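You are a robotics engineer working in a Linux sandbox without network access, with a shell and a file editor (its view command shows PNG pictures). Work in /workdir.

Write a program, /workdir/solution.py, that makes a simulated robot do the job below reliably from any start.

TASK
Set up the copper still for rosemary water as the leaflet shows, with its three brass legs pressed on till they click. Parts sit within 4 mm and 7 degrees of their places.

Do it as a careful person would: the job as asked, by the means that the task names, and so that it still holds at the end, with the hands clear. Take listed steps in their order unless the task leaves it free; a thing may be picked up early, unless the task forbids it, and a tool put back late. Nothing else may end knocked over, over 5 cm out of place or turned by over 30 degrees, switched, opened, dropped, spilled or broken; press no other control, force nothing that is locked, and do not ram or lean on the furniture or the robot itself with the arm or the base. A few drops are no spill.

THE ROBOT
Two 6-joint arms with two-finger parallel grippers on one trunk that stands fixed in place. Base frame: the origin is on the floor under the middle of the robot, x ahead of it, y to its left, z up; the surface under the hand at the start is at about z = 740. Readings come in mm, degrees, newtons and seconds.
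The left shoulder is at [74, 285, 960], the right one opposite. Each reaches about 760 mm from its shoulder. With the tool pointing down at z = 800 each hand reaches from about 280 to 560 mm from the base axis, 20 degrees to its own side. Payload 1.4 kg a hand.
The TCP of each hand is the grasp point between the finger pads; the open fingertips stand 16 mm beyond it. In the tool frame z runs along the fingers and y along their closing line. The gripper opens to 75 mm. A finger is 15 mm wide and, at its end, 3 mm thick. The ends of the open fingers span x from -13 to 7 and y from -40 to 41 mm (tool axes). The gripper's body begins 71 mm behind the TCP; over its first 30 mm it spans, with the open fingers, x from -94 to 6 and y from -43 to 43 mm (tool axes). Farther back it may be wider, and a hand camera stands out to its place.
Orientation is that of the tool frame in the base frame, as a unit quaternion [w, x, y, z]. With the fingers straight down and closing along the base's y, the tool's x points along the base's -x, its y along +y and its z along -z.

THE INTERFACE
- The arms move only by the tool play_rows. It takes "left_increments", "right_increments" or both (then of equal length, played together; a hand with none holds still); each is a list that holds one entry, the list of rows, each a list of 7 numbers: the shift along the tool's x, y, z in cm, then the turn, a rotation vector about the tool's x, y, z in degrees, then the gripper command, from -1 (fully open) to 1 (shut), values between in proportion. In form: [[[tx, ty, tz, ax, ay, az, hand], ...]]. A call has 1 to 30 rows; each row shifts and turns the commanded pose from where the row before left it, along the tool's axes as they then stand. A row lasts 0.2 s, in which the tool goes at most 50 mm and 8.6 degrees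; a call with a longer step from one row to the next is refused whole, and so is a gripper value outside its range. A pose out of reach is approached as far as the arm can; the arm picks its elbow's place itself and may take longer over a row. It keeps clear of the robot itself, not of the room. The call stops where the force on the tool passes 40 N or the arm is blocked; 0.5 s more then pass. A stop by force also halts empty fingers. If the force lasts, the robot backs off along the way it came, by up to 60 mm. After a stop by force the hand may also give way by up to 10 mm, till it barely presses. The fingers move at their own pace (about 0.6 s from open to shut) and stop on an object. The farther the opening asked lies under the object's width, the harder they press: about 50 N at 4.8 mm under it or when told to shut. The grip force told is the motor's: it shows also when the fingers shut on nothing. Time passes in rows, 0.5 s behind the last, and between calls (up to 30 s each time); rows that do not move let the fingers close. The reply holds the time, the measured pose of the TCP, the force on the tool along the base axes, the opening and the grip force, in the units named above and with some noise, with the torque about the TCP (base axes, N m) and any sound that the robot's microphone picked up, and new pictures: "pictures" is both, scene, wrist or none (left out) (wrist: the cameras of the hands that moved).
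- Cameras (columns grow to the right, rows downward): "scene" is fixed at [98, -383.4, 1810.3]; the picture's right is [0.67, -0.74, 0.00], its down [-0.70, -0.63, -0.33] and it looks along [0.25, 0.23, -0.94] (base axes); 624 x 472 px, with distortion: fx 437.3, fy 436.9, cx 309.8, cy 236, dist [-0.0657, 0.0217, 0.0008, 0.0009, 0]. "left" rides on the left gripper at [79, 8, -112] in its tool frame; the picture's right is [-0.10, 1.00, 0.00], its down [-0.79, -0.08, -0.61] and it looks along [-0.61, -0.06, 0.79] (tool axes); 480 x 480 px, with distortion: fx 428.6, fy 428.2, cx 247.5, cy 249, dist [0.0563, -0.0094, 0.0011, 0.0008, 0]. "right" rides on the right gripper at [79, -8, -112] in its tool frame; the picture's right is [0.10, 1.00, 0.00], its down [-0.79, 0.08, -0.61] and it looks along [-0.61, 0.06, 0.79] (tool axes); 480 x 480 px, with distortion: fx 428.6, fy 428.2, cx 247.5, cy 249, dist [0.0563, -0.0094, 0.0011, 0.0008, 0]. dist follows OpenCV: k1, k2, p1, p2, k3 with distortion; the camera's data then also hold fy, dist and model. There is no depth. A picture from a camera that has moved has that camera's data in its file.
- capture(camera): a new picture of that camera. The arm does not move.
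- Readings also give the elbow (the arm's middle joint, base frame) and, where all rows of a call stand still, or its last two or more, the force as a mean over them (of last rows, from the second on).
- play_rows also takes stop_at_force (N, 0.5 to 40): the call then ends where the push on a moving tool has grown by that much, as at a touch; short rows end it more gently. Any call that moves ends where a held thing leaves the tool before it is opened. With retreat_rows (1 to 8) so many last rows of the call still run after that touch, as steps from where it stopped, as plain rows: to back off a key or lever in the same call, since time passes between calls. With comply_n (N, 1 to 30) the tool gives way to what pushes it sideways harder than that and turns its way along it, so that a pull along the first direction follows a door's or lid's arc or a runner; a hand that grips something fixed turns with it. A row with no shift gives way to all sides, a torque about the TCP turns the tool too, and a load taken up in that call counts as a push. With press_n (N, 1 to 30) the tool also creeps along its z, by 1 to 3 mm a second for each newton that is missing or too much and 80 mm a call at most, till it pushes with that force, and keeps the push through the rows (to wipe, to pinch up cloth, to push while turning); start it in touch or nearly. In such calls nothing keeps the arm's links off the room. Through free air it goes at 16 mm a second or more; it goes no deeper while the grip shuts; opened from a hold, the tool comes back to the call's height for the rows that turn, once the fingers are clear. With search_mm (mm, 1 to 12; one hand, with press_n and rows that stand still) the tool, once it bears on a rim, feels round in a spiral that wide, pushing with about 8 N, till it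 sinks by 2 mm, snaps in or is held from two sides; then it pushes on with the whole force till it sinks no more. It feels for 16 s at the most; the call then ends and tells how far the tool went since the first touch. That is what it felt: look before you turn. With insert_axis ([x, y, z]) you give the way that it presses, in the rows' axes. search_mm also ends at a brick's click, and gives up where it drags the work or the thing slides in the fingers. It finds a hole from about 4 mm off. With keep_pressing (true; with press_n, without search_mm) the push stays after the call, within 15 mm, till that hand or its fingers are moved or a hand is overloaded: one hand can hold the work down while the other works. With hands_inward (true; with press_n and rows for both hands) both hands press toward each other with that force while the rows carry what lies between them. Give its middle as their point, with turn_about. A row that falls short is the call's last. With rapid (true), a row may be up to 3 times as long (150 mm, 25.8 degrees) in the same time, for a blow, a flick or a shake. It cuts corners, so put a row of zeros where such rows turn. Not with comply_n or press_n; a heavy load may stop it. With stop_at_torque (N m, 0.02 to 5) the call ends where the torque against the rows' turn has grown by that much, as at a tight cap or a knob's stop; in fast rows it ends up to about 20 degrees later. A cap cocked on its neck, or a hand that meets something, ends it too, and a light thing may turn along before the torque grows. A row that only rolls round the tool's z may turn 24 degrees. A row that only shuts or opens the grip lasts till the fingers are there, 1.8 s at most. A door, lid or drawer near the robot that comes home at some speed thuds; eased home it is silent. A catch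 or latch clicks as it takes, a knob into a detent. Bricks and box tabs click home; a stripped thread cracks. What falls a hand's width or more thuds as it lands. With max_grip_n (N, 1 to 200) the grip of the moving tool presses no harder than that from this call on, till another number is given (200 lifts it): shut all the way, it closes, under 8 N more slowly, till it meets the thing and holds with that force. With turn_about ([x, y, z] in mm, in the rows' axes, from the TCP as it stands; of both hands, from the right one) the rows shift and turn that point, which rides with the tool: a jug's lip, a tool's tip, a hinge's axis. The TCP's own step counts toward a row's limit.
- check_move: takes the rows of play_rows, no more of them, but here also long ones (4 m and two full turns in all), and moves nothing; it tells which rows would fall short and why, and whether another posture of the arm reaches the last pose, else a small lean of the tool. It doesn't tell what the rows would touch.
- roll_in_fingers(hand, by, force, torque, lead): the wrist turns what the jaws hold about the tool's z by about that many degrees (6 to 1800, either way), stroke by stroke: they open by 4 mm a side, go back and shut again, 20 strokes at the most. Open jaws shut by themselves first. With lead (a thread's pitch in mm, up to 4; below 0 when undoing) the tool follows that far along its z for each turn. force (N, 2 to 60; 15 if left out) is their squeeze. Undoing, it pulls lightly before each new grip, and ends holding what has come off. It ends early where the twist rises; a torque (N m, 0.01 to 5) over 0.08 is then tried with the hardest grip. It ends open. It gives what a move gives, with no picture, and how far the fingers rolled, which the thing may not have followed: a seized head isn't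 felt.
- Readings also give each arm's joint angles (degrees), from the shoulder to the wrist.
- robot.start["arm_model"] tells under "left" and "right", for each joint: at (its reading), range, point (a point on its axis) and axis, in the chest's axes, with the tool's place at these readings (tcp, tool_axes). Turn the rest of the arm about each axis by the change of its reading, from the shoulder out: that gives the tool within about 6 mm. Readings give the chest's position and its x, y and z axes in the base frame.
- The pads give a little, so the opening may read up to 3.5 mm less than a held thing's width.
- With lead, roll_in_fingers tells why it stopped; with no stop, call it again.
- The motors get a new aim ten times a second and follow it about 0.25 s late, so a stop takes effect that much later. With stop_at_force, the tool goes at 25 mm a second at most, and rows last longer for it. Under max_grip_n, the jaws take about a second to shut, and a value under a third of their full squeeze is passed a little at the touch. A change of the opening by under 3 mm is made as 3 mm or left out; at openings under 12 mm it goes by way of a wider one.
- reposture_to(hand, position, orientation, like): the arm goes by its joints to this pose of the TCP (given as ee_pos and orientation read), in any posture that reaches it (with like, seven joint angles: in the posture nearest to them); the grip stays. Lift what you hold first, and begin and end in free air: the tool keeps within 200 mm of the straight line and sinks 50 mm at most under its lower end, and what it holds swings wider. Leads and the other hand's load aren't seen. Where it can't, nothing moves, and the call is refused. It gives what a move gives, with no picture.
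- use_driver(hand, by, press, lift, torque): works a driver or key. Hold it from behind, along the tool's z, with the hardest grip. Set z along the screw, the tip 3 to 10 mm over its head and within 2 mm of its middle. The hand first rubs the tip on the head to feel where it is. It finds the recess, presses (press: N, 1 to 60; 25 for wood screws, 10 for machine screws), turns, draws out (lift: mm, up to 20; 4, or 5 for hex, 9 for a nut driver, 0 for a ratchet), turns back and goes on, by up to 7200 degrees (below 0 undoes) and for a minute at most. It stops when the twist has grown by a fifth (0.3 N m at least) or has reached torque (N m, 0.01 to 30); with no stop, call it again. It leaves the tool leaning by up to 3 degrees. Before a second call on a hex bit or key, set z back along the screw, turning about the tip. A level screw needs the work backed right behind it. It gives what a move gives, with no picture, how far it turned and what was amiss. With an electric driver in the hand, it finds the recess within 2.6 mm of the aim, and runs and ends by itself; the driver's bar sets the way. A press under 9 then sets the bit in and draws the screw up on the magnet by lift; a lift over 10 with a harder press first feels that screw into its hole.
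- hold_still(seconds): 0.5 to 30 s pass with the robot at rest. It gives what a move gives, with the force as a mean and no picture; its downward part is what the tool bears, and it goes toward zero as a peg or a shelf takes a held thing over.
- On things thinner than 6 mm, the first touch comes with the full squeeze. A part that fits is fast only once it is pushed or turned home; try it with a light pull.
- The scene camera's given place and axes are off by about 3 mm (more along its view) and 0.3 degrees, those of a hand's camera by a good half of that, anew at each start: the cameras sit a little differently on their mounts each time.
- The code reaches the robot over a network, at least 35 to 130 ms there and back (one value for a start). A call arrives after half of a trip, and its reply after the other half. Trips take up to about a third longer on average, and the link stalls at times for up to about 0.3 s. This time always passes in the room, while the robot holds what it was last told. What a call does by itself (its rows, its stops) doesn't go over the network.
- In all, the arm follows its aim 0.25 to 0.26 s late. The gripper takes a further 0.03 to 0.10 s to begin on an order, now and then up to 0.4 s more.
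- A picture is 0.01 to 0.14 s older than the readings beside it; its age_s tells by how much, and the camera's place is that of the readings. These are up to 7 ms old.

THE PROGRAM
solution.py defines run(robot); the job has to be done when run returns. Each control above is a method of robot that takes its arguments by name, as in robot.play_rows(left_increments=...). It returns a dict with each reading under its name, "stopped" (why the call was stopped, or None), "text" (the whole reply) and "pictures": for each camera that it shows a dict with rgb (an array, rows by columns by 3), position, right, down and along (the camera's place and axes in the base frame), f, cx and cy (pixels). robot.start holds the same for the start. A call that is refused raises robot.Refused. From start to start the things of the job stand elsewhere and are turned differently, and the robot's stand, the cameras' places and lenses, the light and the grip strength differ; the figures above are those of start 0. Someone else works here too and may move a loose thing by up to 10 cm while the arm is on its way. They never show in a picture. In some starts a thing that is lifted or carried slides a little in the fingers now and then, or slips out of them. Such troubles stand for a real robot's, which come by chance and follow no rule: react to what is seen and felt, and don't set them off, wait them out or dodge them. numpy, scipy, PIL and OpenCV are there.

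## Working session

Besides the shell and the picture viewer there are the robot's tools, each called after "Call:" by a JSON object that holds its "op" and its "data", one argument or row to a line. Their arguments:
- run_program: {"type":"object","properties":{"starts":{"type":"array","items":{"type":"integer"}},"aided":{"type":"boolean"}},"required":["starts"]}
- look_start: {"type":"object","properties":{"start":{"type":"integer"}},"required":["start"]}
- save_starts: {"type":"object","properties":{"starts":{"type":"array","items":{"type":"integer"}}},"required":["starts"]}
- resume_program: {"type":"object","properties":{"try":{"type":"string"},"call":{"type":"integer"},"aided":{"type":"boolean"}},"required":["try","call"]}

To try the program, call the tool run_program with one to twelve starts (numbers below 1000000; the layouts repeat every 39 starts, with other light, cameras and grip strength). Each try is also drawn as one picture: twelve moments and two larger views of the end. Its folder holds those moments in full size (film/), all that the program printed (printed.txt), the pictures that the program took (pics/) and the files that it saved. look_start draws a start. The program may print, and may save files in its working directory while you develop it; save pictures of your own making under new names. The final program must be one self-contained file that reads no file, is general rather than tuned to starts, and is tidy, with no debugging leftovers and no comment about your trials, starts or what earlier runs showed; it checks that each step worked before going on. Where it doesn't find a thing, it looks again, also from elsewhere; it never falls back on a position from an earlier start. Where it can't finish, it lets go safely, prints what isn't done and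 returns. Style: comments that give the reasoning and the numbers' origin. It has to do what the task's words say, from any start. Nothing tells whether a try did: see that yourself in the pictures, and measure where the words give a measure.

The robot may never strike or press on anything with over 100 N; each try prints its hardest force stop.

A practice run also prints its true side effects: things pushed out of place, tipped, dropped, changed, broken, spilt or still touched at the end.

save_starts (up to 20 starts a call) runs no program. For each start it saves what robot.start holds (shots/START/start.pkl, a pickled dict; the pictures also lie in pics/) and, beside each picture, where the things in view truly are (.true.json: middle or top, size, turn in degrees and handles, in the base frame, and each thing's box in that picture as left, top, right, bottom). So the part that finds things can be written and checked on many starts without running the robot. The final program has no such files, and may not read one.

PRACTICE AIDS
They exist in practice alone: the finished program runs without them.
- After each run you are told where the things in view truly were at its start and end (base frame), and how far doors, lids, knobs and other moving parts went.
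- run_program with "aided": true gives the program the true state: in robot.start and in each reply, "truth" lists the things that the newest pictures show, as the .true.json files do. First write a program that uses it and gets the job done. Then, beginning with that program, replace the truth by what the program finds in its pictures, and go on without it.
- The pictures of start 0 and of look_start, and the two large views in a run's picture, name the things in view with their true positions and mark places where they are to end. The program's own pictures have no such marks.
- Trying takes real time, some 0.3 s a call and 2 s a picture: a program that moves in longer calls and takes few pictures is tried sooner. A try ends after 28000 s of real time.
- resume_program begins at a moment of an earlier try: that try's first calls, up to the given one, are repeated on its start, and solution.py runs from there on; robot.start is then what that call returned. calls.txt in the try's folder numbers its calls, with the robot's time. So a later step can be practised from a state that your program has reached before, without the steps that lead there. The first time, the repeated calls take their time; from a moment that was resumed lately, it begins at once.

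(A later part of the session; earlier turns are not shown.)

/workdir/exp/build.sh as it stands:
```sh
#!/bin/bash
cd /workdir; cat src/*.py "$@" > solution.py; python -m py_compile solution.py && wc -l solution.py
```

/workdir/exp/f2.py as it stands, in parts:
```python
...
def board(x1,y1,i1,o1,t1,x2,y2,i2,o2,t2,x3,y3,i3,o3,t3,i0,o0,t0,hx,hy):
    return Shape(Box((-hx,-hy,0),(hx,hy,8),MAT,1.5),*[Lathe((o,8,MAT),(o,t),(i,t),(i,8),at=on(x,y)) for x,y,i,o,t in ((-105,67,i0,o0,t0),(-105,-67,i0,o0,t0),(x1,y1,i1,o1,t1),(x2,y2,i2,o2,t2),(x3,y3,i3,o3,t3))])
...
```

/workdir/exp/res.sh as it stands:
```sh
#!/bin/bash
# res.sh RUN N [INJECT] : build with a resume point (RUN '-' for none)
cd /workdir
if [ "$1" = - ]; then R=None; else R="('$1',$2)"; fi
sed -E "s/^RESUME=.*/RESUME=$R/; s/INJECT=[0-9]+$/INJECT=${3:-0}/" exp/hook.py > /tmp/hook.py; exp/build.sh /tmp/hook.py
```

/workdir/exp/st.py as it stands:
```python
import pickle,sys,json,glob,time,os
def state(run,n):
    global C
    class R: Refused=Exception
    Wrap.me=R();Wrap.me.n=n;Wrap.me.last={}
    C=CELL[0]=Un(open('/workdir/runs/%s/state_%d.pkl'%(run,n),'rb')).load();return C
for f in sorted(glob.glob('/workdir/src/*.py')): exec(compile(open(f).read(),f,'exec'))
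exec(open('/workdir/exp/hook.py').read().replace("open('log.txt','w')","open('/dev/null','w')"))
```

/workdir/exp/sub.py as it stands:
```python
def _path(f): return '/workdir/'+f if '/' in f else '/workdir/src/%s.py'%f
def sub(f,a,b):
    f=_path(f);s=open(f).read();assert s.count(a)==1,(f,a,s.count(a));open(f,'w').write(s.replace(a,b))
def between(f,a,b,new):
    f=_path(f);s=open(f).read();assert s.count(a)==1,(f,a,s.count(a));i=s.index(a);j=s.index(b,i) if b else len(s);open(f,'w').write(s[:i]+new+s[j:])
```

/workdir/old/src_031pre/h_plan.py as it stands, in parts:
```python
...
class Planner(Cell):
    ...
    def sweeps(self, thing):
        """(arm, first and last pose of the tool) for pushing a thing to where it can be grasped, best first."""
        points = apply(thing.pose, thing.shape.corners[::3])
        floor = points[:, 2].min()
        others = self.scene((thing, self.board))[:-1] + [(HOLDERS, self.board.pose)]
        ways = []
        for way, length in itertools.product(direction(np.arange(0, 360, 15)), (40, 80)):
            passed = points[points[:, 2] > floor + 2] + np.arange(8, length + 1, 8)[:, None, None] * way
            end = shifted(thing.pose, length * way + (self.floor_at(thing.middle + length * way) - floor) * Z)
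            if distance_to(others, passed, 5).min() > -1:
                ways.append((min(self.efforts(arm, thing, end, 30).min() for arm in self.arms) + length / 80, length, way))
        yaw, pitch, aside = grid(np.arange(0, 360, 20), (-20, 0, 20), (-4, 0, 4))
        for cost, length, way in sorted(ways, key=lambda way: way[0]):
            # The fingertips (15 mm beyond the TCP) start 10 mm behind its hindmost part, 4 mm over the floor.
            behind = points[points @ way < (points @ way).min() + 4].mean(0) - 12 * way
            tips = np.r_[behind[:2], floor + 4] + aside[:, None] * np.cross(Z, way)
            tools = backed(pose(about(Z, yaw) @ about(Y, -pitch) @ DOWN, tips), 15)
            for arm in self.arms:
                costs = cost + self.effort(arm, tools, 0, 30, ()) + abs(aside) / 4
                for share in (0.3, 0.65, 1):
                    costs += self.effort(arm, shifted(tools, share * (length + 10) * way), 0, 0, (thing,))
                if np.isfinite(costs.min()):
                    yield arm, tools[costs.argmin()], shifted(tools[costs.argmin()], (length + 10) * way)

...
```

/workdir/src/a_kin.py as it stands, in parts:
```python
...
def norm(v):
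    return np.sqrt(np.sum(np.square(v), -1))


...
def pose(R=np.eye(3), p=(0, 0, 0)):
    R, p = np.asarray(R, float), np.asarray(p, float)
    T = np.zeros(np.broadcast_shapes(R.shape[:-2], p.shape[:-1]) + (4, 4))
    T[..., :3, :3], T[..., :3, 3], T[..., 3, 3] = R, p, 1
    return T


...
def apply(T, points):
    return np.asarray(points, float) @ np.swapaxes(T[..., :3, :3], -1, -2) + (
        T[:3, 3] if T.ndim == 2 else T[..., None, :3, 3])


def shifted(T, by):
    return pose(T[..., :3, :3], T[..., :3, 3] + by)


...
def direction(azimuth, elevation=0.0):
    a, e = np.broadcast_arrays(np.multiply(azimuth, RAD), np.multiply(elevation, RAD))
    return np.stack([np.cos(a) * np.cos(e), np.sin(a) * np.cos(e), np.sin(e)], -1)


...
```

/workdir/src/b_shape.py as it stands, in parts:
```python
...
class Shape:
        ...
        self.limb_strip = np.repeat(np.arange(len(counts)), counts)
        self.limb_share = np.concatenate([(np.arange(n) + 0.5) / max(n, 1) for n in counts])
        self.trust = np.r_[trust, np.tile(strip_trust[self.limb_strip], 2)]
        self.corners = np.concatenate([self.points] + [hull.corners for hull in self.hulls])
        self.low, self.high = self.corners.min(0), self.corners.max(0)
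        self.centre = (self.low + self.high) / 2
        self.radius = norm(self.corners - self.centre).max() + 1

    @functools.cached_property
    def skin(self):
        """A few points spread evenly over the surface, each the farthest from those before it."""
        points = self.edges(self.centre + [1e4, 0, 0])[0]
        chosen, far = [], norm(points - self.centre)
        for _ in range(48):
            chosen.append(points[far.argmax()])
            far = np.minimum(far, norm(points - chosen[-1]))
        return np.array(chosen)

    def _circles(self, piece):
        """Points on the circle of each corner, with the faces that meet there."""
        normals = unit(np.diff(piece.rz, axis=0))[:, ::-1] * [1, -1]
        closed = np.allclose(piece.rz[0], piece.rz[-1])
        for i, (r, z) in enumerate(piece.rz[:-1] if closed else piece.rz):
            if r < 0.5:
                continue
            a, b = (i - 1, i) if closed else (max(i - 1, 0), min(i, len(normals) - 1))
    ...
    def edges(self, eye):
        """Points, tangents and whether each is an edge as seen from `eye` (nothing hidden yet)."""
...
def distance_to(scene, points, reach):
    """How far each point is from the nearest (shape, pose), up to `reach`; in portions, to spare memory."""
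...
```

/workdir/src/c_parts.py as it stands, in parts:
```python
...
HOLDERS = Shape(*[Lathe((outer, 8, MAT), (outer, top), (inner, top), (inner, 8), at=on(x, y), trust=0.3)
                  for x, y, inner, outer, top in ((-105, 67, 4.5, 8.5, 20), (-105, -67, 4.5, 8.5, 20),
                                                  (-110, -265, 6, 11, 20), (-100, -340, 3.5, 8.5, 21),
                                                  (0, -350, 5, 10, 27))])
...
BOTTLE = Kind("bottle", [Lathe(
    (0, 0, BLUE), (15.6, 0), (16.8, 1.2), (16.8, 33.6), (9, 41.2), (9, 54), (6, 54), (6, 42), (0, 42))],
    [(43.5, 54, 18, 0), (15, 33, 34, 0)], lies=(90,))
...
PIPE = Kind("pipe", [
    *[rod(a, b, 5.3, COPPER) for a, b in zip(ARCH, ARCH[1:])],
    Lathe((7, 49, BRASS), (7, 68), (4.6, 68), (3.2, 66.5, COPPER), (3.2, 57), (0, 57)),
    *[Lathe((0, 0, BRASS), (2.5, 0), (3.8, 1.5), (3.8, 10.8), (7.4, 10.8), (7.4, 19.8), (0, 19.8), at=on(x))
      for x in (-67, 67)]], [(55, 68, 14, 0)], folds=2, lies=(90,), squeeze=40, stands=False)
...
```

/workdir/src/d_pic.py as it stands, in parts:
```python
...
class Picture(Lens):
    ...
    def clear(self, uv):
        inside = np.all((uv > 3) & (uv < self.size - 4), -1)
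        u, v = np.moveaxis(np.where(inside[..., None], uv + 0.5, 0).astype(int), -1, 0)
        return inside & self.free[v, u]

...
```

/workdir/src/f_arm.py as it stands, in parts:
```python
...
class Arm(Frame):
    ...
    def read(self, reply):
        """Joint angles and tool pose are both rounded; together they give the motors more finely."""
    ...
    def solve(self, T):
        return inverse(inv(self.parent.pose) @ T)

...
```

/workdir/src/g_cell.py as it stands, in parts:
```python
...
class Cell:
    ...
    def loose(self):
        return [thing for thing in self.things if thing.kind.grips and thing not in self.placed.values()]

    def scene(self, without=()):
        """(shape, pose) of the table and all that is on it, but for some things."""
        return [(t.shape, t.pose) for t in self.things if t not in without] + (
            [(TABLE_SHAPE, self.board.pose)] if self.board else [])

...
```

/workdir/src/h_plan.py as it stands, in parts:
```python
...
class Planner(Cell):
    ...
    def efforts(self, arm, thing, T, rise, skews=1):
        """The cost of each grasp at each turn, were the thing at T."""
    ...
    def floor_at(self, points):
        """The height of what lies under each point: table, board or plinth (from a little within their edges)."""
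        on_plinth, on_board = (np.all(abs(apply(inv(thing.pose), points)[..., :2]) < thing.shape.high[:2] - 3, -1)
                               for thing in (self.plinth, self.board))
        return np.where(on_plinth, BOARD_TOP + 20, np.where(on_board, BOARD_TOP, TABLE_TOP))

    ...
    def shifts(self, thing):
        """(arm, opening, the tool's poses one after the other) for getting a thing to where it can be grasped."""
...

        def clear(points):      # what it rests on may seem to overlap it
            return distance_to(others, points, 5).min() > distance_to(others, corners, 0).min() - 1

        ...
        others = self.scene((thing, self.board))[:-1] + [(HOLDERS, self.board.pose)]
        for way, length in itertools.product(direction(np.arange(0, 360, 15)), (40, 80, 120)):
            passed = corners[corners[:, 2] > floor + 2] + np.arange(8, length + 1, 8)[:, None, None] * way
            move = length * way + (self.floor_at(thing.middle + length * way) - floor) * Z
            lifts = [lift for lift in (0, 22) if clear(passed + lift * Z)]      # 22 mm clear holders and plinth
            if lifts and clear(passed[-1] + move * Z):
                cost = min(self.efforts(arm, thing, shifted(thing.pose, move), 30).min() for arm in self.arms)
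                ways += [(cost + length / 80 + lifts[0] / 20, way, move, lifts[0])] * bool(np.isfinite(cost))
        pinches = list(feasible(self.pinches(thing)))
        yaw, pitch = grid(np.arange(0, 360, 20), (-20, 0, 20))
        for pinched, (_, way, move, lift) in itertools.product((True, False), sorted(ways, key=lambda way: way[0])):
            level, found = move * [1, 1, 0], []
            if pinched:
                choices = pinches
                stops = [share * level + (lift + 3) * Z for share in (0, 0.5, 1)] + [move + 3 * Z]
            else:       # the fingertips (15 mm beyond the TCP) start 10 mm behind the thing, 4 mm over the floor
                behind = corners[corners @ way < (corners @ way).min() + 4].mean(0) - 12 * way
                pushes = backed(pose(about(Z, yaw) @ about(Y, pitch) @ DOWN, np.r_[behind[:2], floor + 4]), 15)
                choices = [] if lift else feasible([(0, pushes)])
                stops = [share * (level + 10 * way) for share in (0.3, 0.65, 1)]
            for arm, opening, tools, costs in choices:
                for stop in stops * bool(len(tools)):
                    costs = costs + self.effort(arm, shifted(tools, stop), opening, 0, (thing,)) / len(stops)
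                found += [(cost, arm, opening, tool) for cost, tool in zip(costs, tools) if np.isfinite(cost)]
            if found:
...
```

View /workdir/v/o.png

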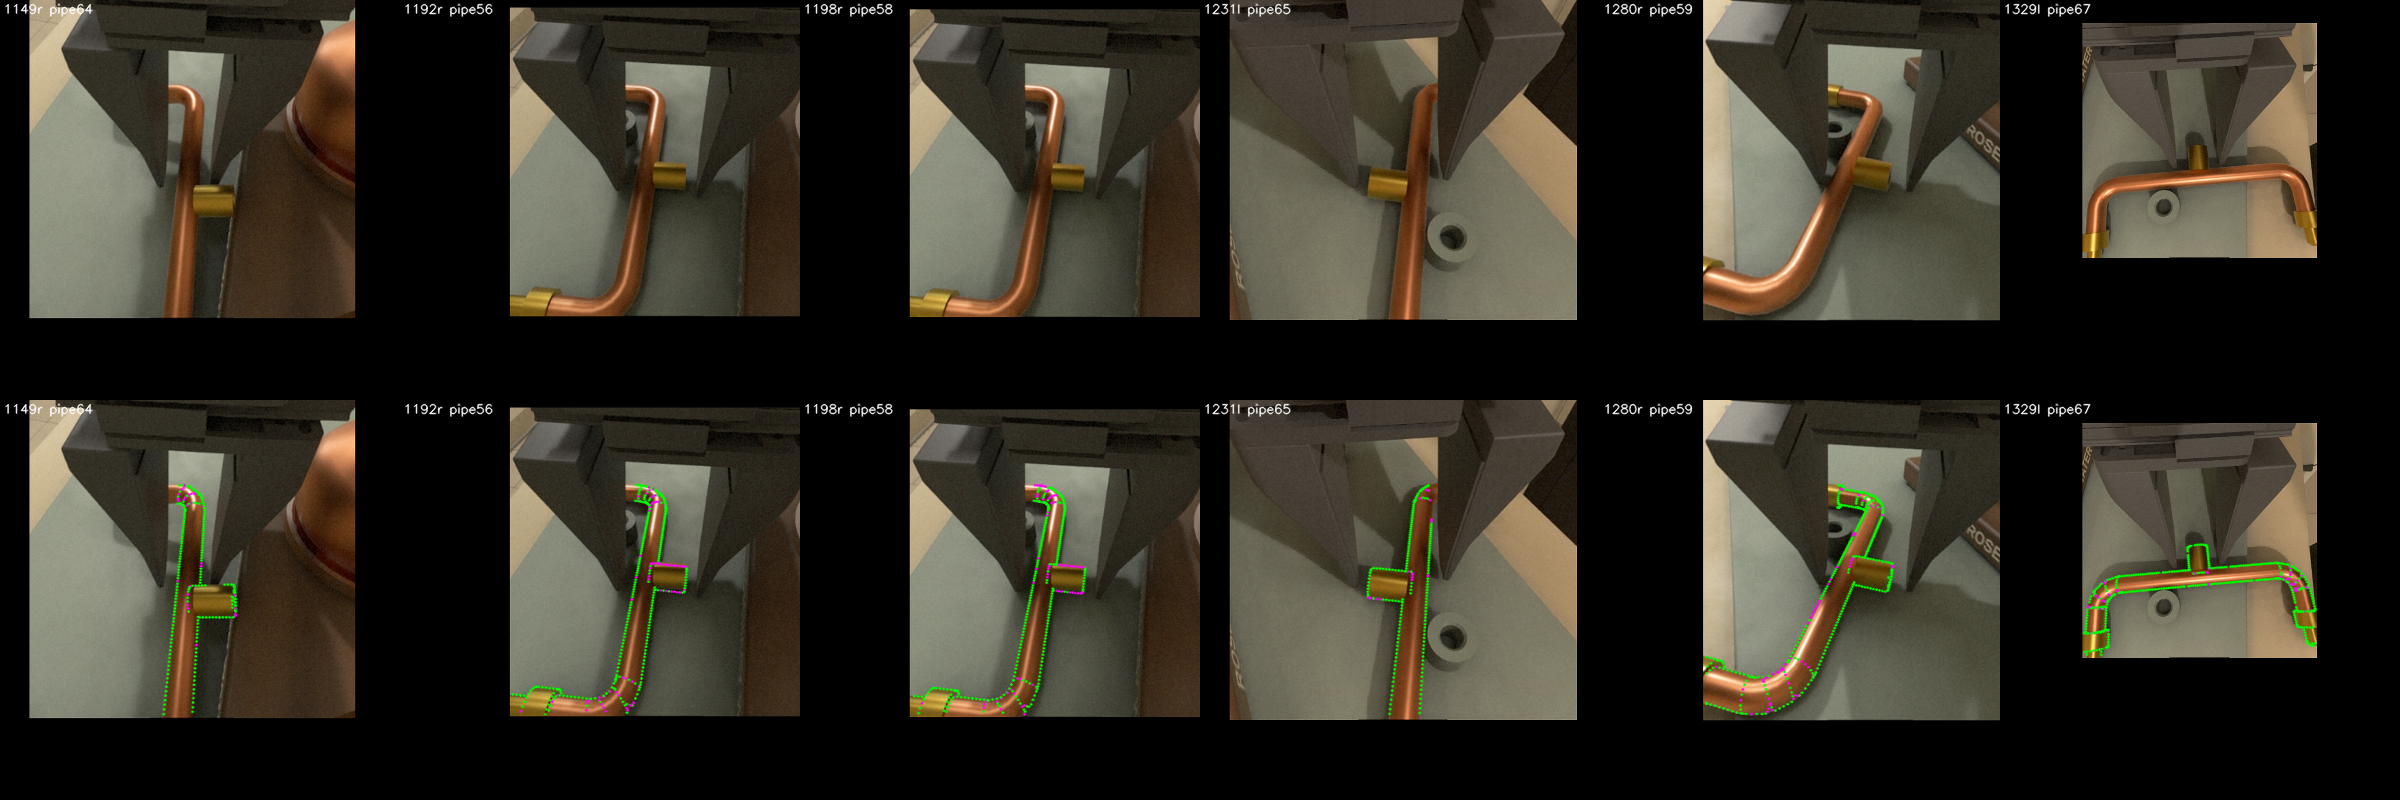

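```bash
cd /workdir; cat > /tmp/e.py <<'E'
exec(open('/workdir/exp/sub.py').read())
between('b_shape','''    @functools.cached_property
    def skin(self):''','''        for _ in range(48):''','''    @functools.cached_property
    def surface(self):
        """Points all round each corner, and along each side."""
        return self.edges(self.centre + [1e4, 0, 0])[0]

    @functools.cached_property
    def skin(self):
        """A few points spread evenly over the surface, each the farthest from those before it."""
        chosen, far = [], norm(self.surface - self.centre)
''')
sub('b_shape','''            chosen.append(points[far.argmax()])
            far = np.minimum(far, norm(points - chosen[-1]))''','''            chosen.append(self.surface[far.argmax()])
            far = np.minimum(far, norm(self.surface - chosen[-1]))''')
between('h_plan','        def clear(points):','        pinches = list(','''        def clear(moves):       # nothing may come into touch; what it rests on may seem to overlap it
            return np.all(distance_to(others, points + moves, 2) > distance_to(others, points, 2) - 1.5)

        points, ways = apply(thing.pose, thing.shape.surface[::3]), []
        floor = points[:, 2].min()
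        others = self.scene((thing, self.board))[:-1] + [(HOLDERS, self.board.pose)]
        for way, length in itertools.product(direction(np.arange(0, 360, 15)), (40, 80, 120)):
            steps = np.arange(8, length + 1, 8)[:, None, None] * way
            move = length * way + (self.floor_at(thing.middle + length * way) - floor) * Z
            lifts = [lift for lift in (0, 22) if clear(steps + lift * Z)]       # 22 mm clear holders and plinth
            room = distance_to(others, points + move + 3 * Z, 15).min()
            if lifts and room > 1:
                cost = min(self.efforts(arm, thing, shifted(thing.pose, move), 30).min() for arm in self.arms)
                ways += [(cost + length / 120 + lifts[0] / 20 - room / 10, way, move, lifts[0])] * bool(cost < np.inf)
''')
sub('h_plan','''                stops = [share * level + (lift + 3) * Z for share in (0, 0.5, 1)] + [move + 3 * Z]''','''                height = max(lift, move[2]) + 3
                stops = [(lift + 3) * Z, level / 2 + height * Z, level + height * Z, move + 3 * Z]''')
sub('h_plan','behind = corners[corners @ way < (corners @ way).min() + 4].mean(0) - 12 * way','behind = points[points @ way < (points @ way).min() + 4].mean(0) - 12 * way')
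E
python /tmp/e.py; cat > /tmp/t.py <<'E'
exec(open('/workdir/exp/st.py').read())
for rr,n,kind in (('039_start218',1139,PIPE),('039_start218',1182,PIPE),('039_start218',1223,PIPE),('037_start208',1169,PIPE),('032_start208',1111,PIPE),('032_start208',1138,PIPE),('032_start211',1143,PIPE),('031_start200',327,BOTTLE),('031_start200',356,BOTTLE),('031_start200',408,BOTTLE)):
    C=state(rr,n);t=[t for t in C.loose() if t.kind is kind][0];t0=time.time()
    print(rr,n,t.middle,t.pose[:3,2])
    for arm,o,T in itertools.islice(C.shifts(t),2): a=T[0];print('  ',arm.side,o,a[:3,3],'z',a[:3,2],'y',a[:3,1],(T[1]-a)[:3,3],(T[-1]-a)[:3,3],arm.solve(a).round())
    print('  %.1f s'%(time.time()-t0))
E
python /tmp/t.py; sed -n 1,152p src/c_parts.py
```

```text
039_start218 1139 [341.54  13.77 765.85] [0.97 0.12 0.23]
   right 24 [351.51  33.4  775.13] z [ 0.  0. -1.] y [-0.99 -0.12  0.  ] [0. 0. 3.] [-20.   -34.64   3.5 ] [ 54.  54.  73.  53.  89. -43.]
   right 24 [351.51  33.4  775.13] z [ 0.  0. -1.] y [-0.99 -0.12  0.  ] [0. 0. 3.] [-20.    34.64   3.5 ] [ 54.  54.  73.  53.  89. -43.]
  3.9 s
039_start218 1182 [312.09  46.23 755.05] [ 0.99  0.12 -0.03]
   right 40 [332.48  49.23 762.08] z [-0.01  0.5  -0.87] y [-1.   -0.01  0.  ] [0. 0. 3.] [ 31.06 115.91   3.81] [ 50.  38. 108.  10.  70. -37.]
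   right 40 [333.57  45.85 763.82] z [ 0.  0. -1.] y [-0.99 -0.13  0.  ] [ 0.  0. 25.] [-40.     0.     3.81] [ 57.  55.  73.  52.  89. -40.]
  1.7 s
039_start218 1223 [289.73  57.94 754.5 ] [ 0.82 -0.57 -0.01]
   left 40 [302.79  39.63 762.15] z [ 0.  0. -1.] y [ 0.92 -0.39  0.  ] [ 0.  0. 25.] [-38.64  10.35   4.67] [-54.  39. 107.  35.  91.  59.]
   left 40 [302.79  39.63 762.15] z [ 0.  0. -1.] y [ 0.92 -0.39  0.  ] [ 0.  0. 25.] [-40.    69.28   4.67] [-54.  39. 107.  35.  91.  59.]
  1.6 s
037_start208 1169 [388.06 -39.33 759.46] [ 0.98  0.12 -0.17]
   right 24 [398.12 -15.32 764.2 ] z [ 0.  0. -1.] y [-1.   -0.09  0.  ] [ 0.  0. 25.] [-77.27  20.71   4.16] [ 44.  55.  74.  51.  89. -51.]
   right 24 [398.12 -15.32 764.2 ] z [ 0.  0. -1.] y [-1.   -0.09  0.  ] [ 0.  0. 25.] [-80.     0.     4.16] [ 44.  55.  74.  51.  89. -51.]
  1.5 s
032_start208 1111 [423.44 -54.58 771.12] [ 1.   -0.06  0.07]
   right 24 [400.88  16.87 776.82] z [ 0.44 -0.23 -0.87] y [-0.46 -0.89  0.  ] [0. 0. 3.] [-69.28  40.    -9.93] [ 58.  52.  88.  38. 119. -95.]
   right 24 [402.17  16.2  777.42] z [ 0.23 -0.12 -0.97] y [-0.46 -0.89  0.  ] [0. 0. 3.] [-103.92   60.     -9.93] [ 53.  50.  86.  43. 104. -99.]
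  1.4 s
032_start208 1138 [422.78 -54.81 771.92] [ 1.   -0.06  0.06]
   right 32 [ 397.33 -122.19  776.94] z [ 0.45  0.22 -0.87] y [-0.45  0.89  0.  ] [0. 0. 3.] [-69.28  40.   -11.39] [ 28.  25. 128.  -3.  90.   1.]
   right 32 [ 397.33 -122.19  776.94] z [ 0.45  0.22 -0.87] y [-0.45  0.89  0.  ] [0. 0. 3.] [-60.   103.92 -11.39] [ 28.  25. 128.  -3.  90.   1.]
  1.9 s
032_start211 1143 [429.97 -92.14 773.1 ] [ 1.   -0.07  0.06]
   left 24 [410.93 -22.84 777.68] z [ 0.49 -0.11 -0.87] y [0.21 0.98 0.  ] [0. 0. 3.] [ -60.   -103.92  -12.9 ] [-46.  41.  98.  15.  74. -30.]
   left 24 [410.93 -22.84 777.68] z [ 0.49 -0.11 -0.87] y [0.21 0.98 0.  ] [0. 0. 3.] [-60.   103.92 -12.9 ] [-46.  41.  98.  15.  74. -30.]
  1.6 s
031_start200 327 [151.82 -50.32 760.17] [-1.    0.05  0.02]
   right 40 [178.43 -51.66 759.38] z [-0.26  0.02 -0.97] y [0.08 1.   0.  ] [0. 0. 3.] [80.    0.    8.16] [ 51.  34. 122.  33.  77.  55.]
   right 40 [178.43 -51.66 759.38] z [-0.26  0.02 -0.97] y [0.08 1.   0.  ] [0. 0. 3.] [120.     0.     8.16] [ 51.  34. 122.  33.  77.  55.]
  5.6 s
031_start200 356 [152.52 -51.49 762.69] [-1.    0.04  0.  ]
   left 48 [177.87 -52.95 762.9 ] z [-0.26  0.03 -0.97] y [0.12 0.99 0.  ] [0. 0. 3.] [80.    0.    5.14] [-60.  51.  88.  51. 103. -52.]
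   right 40 [179.3  -52.76 762.42] z [-0.26  0.02 -0.97] y [0.08 1.   0.  ] [0. 0. 3.] [120.     0.     5.14] [ 51.  33. 122.  34.  77.  54.]
  5.2 s
031_start200 408 [152.43 -50.8  760.87] [-1.    0.04  0.01]
   right 40 [179.21 -51.94 760.41] z [-0.26  0.02 -0.97] y [0.08 1.   0.  ] [0. 0. 3.] [80.   0.   7.2] [ 51.  33. 122.  34.  77.  54.]
   right 40 [179.21 -51.94 760.41] z [-0.26  0.02 -0.97] y [0.08 1.   0.  ] [0. 0. 3.] [120.    0.    7.2] [ 51.  33. 122.  34.  77.  54.]
  5.2 s


# ----------------------------------------------------------------------------------------------
# The kit. Each part's frame has its origin under its middle and z up as it sits in the still.
# Overall sizes are the kit's; the profiles were fitted to close pictures of the parts.
# ----------------------------------------------------------------------------------------------
class Kind:
    """grips: zones for the pads, best first: lowest and highest z, width, distance from the axis.
    folds: in how many turns about z it looks alike (0: round). lies: its axis' tilts when lying."""

    def __init__(self, name, pieces, grips=(), folds=0, lies=(), squeeze=30, stands=True):
        self.name, self.shape, self.grips = name, Shape(*pieces), grips
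        self.folds, self.lies, self.squeeze, self.stands = folds, lies, squeeze, stands
        materials = [*self.shape.material, *(hull.material for hull in self.shape.hulls)]
        self.colours = {STEEL if material == MIRROR else material for material in materials} - {OTHER}

    def attitudes(self):
        """The turns in which it may rest, close enough together for its edges to take over."""
        step = min(20, 1200 / self.shape.radius)
        yaws = [np.arange(0, 360 / self.folds, step) if self.folds else [0]] + [
            np.arange(0, 360, step) if tilt < 180 else [0] for tilt in self.lies]
        return np.concatenate([about(Z, yaw) @ about(X, tilt) for yaw, tilt in zip(yaws, (0, *self.lies))])

    def rests(self):
        """The turns in which it is put down."""
        return [np.eye(3)] * self.stands + [
            about(Z, yaw) @ about(X, tilt) for tilt in self.lies[:1] for yaw in range(0, 360, 45)]

    def rest(self, T):
        """Of the tilts at which it may rest, the nearest to that of a pose."""
        return min((0, *self.lies), key=lambda tilt: abs(angle(T[:3, 2], Z) - tilt))

    def lowest(self, R):
        return (self.shape.corners @ R[2]).min()


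def on(x, y=0.0, z=0.0):
    return pose(p=(x, y, z))


def gloom(radius, low, high):
    """Fills a deep hollow, where nothing has its own colour or can be made out."""
    return Lathe((0, low, OTHER), (radius, low), (radius, high), (0, high), plain=True, trust=0)


TABLE_TOP, BOARD_TOP = 740, 748
BIG_RING, SMALL_RING = on(-68, 0, 20), on(66, 0, 20)
PINS = [pose(p=46 * direction(a)) for a in (0, 120, 240)]
ARCH = np.array([(-67, 0, 20), (-67, 0, 34), (-65.3, 0, 40.5), (-60.5, 0, 45.3), (-54, 0, 47)])
ARCH = np.r_[ARCH, ARCH[::-1] * [-1, 1, 1]]

PLINTH = Kind("plinth", [
    Box((-135, -64.8, 0), (135, 64.8, 19.8), WOOD, 2.8),
    Lathe((45.5, 0, WOOD), (45.5, 7, STEEL), (42.4, 7), (41.1, 4, WOOD), (41.1, 0), at=BIG_RING),
    Lathe((21.5, 0, WOOD), (21.5, 7, STEEL), (18.9, 7), (17.9, 4.8, WOOD), (17.9, 0), at=SMALL_RING),
    *[Lathe((3.5, 0, WOOD), (3.5, 10.4, STEEL), (2.9, 12), (0, 12), at=SMALL_RING @ pin) for pin in PINS]], folds=1)
HOLDERS = Shape(*[Lathe((outer, 8, MAT), (outer, top), (inner, top), (inner, 8), at=on(x, y), trust=0.3)
                  for x, y, inner, outer, top in ((-105, 67, 4.5, 8.5, 20), (-105, -67, 4.5, 8.5, 20),
                                                  (-110, -265, 6, 11, 20), (-100, -340, 3.5, 8.5, 21),
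                                                  (0, -350, 5, 10, 27))])
BOARD = Kind("board", [Box((-160, -400, 0), (160, 400, 8), MAT, 1.5), *HOLDERS.lathes], folds=1)
BOILER = Kind("boiler", [Lathe(
    (0, 0, COPPER), (39.2, 0), (40.1, 1), (40.1, 7.2), (42, 12), (44.8, 17), (46.4, 22), (46.7, 28), (45.3, 34),
    (42.5, 40), (36.5, 46), (25.1, 54), (25.1, 70), (23, 70), (22.3, 53), (43, 28), (38, 3), (0, 3))],
    [(57, 70, 50, 0)], squeeze=40)
BOTTLE = Kind("bottle", [Lathe(
    (0, 0, BLUE), (15.6, 0), (16.8, 1.2), (16.8, 33.6), (9, 41.2), (9, 54), (6, 54), (6, 42), (0, 42))],
    [(43.5, 54, 18, 0), (15, 33, 34, 0)], lies=(90,))
SEAL = Kind("seal", [Lathe((25.7, 0, RED), (29, 0), (29, 11), (22, 11), (22, 8), (25.7, 8), (25.7, 0))],
            [(5, 11, 8, 25)], squeeze=15)
CONE = Kind("drip cone", [Lathe(
    (0, 0, WHITE), (4.2, 0), (5.2, 1), (5.2, 11), (7.8, 11), (14.3, 22), (15.9, 27), (15.9, 33), (13.8, 33),
    (11.5, 23), (2.5, 13), (0, 13))], [(23, 33, 32, 0)], lies=(88, 67, 180), squeeze=20, stands=False)
COLUMN = Kind("column", [Lathe(
    (17.4, 0, BRASS), (20, 0), (21.2, 1.2), (21.2, 12, COPPER), (25, 12), (25, 24.2), (25.8, 25.4), (25, 26.6),
    (25, 42.3), (25.8, 43.5), (25, 44.7), (25, 62), (22.9, 62), (22.3, 12, BRASS), (17.4, 12), (17.4, 0)),
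    gloom(22, 14, 50)],
    [(42, 62, 50, 0), (24, 44, 50, 0)], lies=(90, 180))
BASKET = Kind("herb basket", [Lathe(
    (0, 0, MIRROR), (19.4, 0), (20.6, 1.2), (20.6, 28.4, STEEL), (18.1, 28.4), (18.1, 22, HERB), (3, 22, OTHER),
    (3, 48.8, BLACK), (6, 48.8), (6, 63), (4.8, 64), (0, 64))], [(52, 64, 12, 0), (8, 28, 41, 0)], lies=(90, 112))
DOME = Kind("dome", [Lathe(
    (0, 44, COPPER), (17.5, 12, BRASS), (17.5, 0), (20, 0), (21.2, 1.2), (21.2, 12, COPPER), (25.2, 12), (27.2, 17),
    (28.8, 23), (28.2, 29), (25.8, 35), (21.3, 40), (11, 45), (8.6, 47.5), (8, 50, BRASS), (8, 62), (6.3, 62),
    (4.6, 60, COPPER), (4.6, 52), (0, 52))], [(51, 62, 16, 0), (16, 34, 58, 0)], lies=(125, 72))
LEG = Kind("leg", [Lathe(
    (0, 13, BRASS), (4.2, 13), (4.2, 1.5), (5.5, 0), (7, 0), (7, 92), (4, 92), (4, 99), (2.2, 101), (0, 101))],
    [(70, 92, 14, 0), (42, 64, 14, 0), (14, 36, 14, 0)], lies=(90,), squeeze=60)
CRADLE = Kind("cradle", [
    Lathe((8.2, 0, BLACK), (40.4, 0), (40.4, 5), (34.5, 5), (34.5, 17), (31.9, 17), (30.6, 15), (30.6, 5), (8.2, 5),
          (8.2, 0)),
    *[Lathe((4.8, 0, BLACK), (9, 0), (9, 7), (4.8, 7), (4.8, 0), at=pin) for pin in PINS]],
    [(9, 17, 69, 0), (10, 17, 5, 32)], folds=3)
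COOLER = Kind("cooler", [Lathe(
    (4.6, 0, COPPER), (28.4, 0), (29.6, 1.2), (29.6, 56), (30.7, 58), (29.7, 60), (26.7, 60), (26.7, 3), (4.6, 3),
    (4.6, 0))], [(40, 60, 60, 0), (22, 42, 60, 0)], lies=(90, 180))
COIL = Kind("coil", [
    Lathe((0, 0, COPPER), (3.1, 0), (4.1, 1), (4.1, 18, BRASS), (14.1, 18), (14.1, 23.2), (0, 23.2)),
    Lathe((14, 25.5, COPPER), (19.8, 25.5), (21.8, 29.5), (21.8, 64), (19.8, 68), (14, 68), (14, 25.5),
          plain=True, trust=0.15),
    Lathe((4.9, 66, COPPER), (4.9, 79.7, BRASS), (8, 79.7), (8, 93), (6.3, 93), (4.5, 91, COPPER), (4.5, 83), (0, 83))],
    [(80, 93, 16, 0), (38, 60, 44, 0)], lies=(90,), stands=False)
PIPE = Kind("pipe", [
    *[rod(a, b, 5.3, COPPER) for a, b in zip(ARCH, ARCH[1:])],
    Lathe((7, 49, BRASS), (7, 68), (4.6, 68), (3.2, 66.5, COPPER), (3.2, 57), (0, 57)),
    *[Lathe((0, 0, BRASS), (2.5, 0), (3.8, 1.5), (3.8, 10.8), (7.4, 10.8), (7.4, 19.8), (0, 19.8), at=on(x))
      for x in (-67, 67)]], [(55, 68, 14, 0)], folds=2, lies=(90,), squeeze=40, stands=False)
THERMOMETER = Kind("thermometer", [Lathe(
    (0, 0, MIRROR), (2.3, 0), (2.3, 13.7), (5.9, 13.7), (5.9, 18.3), (15, 18.3), (15, 28.5),
    (13.4, 30, WHITE), (0, 30))],
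    [(19.5, 30, 30, 0)], lies=(90, 55, 180), squeeze=20, stands=False)

# What stands round the board, from the middle of its underside: table, wall, shelves, a cloth, and
# the wedge that the leaning leaflet stays within however it is turned.
TABLE_SHAPE = Shape(Box((-215, -665, -30), (640, 550, 0), TABLE), rod((385, -550, 0), (385, -550, 75), 125, OTHER))
AROUND = Shape(Box((-900, -900, 0), (900, -660, 900)), Box((150, 590, 0), (900, 900, 250)),
               Hull([(x, y, z) for x, z in ((182, 0), (335, 270), (600, 0), (600, 270)) for y in (-290, 240)], OTHER))
# The robot's own platform and mast, in the base frame.
STAND = Shape(Box((-120, -452, 793), (166, 452, 861)), rod((0, 0, 860), (0, 0, 1500), 45, OTHER),
              *[rod((60, y, 860), (60, y, 1000), 58, OTHER) for y in (-300, 300)])
# Until the table has been seen, the hands keep above the tallest part and over the near half.
UNSEEN = Shape(Box((168, -900, 700), (900, 900, 860)))
FAR_HALF = Shape(Box((530, -900, 700), (900, 900, 1020)), Box((0, -900, 700), (900, -600, 1500)))


class Step:
    """A part and its seat. Each mate names what bears it, a point of that, and the part's point
    that comes to lie there. It slides `depth` mm into its fit, and is lowered `drop` mm in all."""

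    def __init__(self, name, kind, mates, depth, drop=0, clicks=False):
        self.name, self.kind, self.mates, self.depth, self.clicks = name, kind, mates, depth, clicks
        self.rise = max(depth, drop) + 18


FOOT = (0, 0, 0)
# The leaflet's steps 2 to 13; its first is the plinth, which stands ready.
STEPS = [
    Step("boiler", BOILER, [("plinth", BIG_RING[:3, 3], FOOT)], 7),
    Step("bottle", BOTTLE, [("plinth", SMALL_RING[:3, 3], FOOT)], 7, 12),
    Step("lower seal", SEAL, [("boiler", (0, 0, 62), FOOT)], 8),
    Step("drip cone", CONE, [("bottle", (0, 0, 43), FOOT)], 11),
    Step("column", COLUMN, [("lower seal", (0, 0, -1), FOOT)], 12),
    Step("herb basket", BASKET, [("column", (0, 0, 15), FOOT)], 47),
    Step("upper seal", SEAL, [("column", (0, 0, 54), FOOT)], 8, 22),
    Step("dome", DOME, [("upper seal", (0, 0, -1), FOOT)], 12, 23),
    *[Step(f"leg {i + 1}", LEG, [("plinth", (SMALL_RING @ pin)[:3, 3], FOOT)], 12, clicks=True)
      for i, pin in enumerate(PINS)],
    Step("cradle", CRADLE, [(f"leg {i + 1}", (0, 0, 92), pin[:3, 3]) for i, pin in enumerate(PINS)], 9),
    Step("cooler", COOLER, [("cradle", (0, 0, 5), FOOT)], 12),
    Step("coil", COIL, [("cooler", (0, 0, 4), (0, 0, 18))], 18, 75),
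    Step("pipe", PIPE, [("dome", (0, 0, 62), (-67, 0, 10.8)), ("coil", (0, 0, 93), (67, 0, 10.8))], 11),
    Step("thermometer", THERMOMETER, [("pipe", (0, 0, 68), (0, 0, 13.7))], 14)]
```

```bash
cd /workdir; exp/res.sh - 0 4; python /tmp/names.py solution.py; awk 'length>120' src/*.py | grep -v trace_; rm -rf old/src_040; cp -r src old/src_040
```

```text
2568 solution.py
unused globals ['LEG', 'run']
never read {'__getattr__', 'persistent_id', '__len__', 'persistent_load'}
unknown attrs {'reshape'}
```

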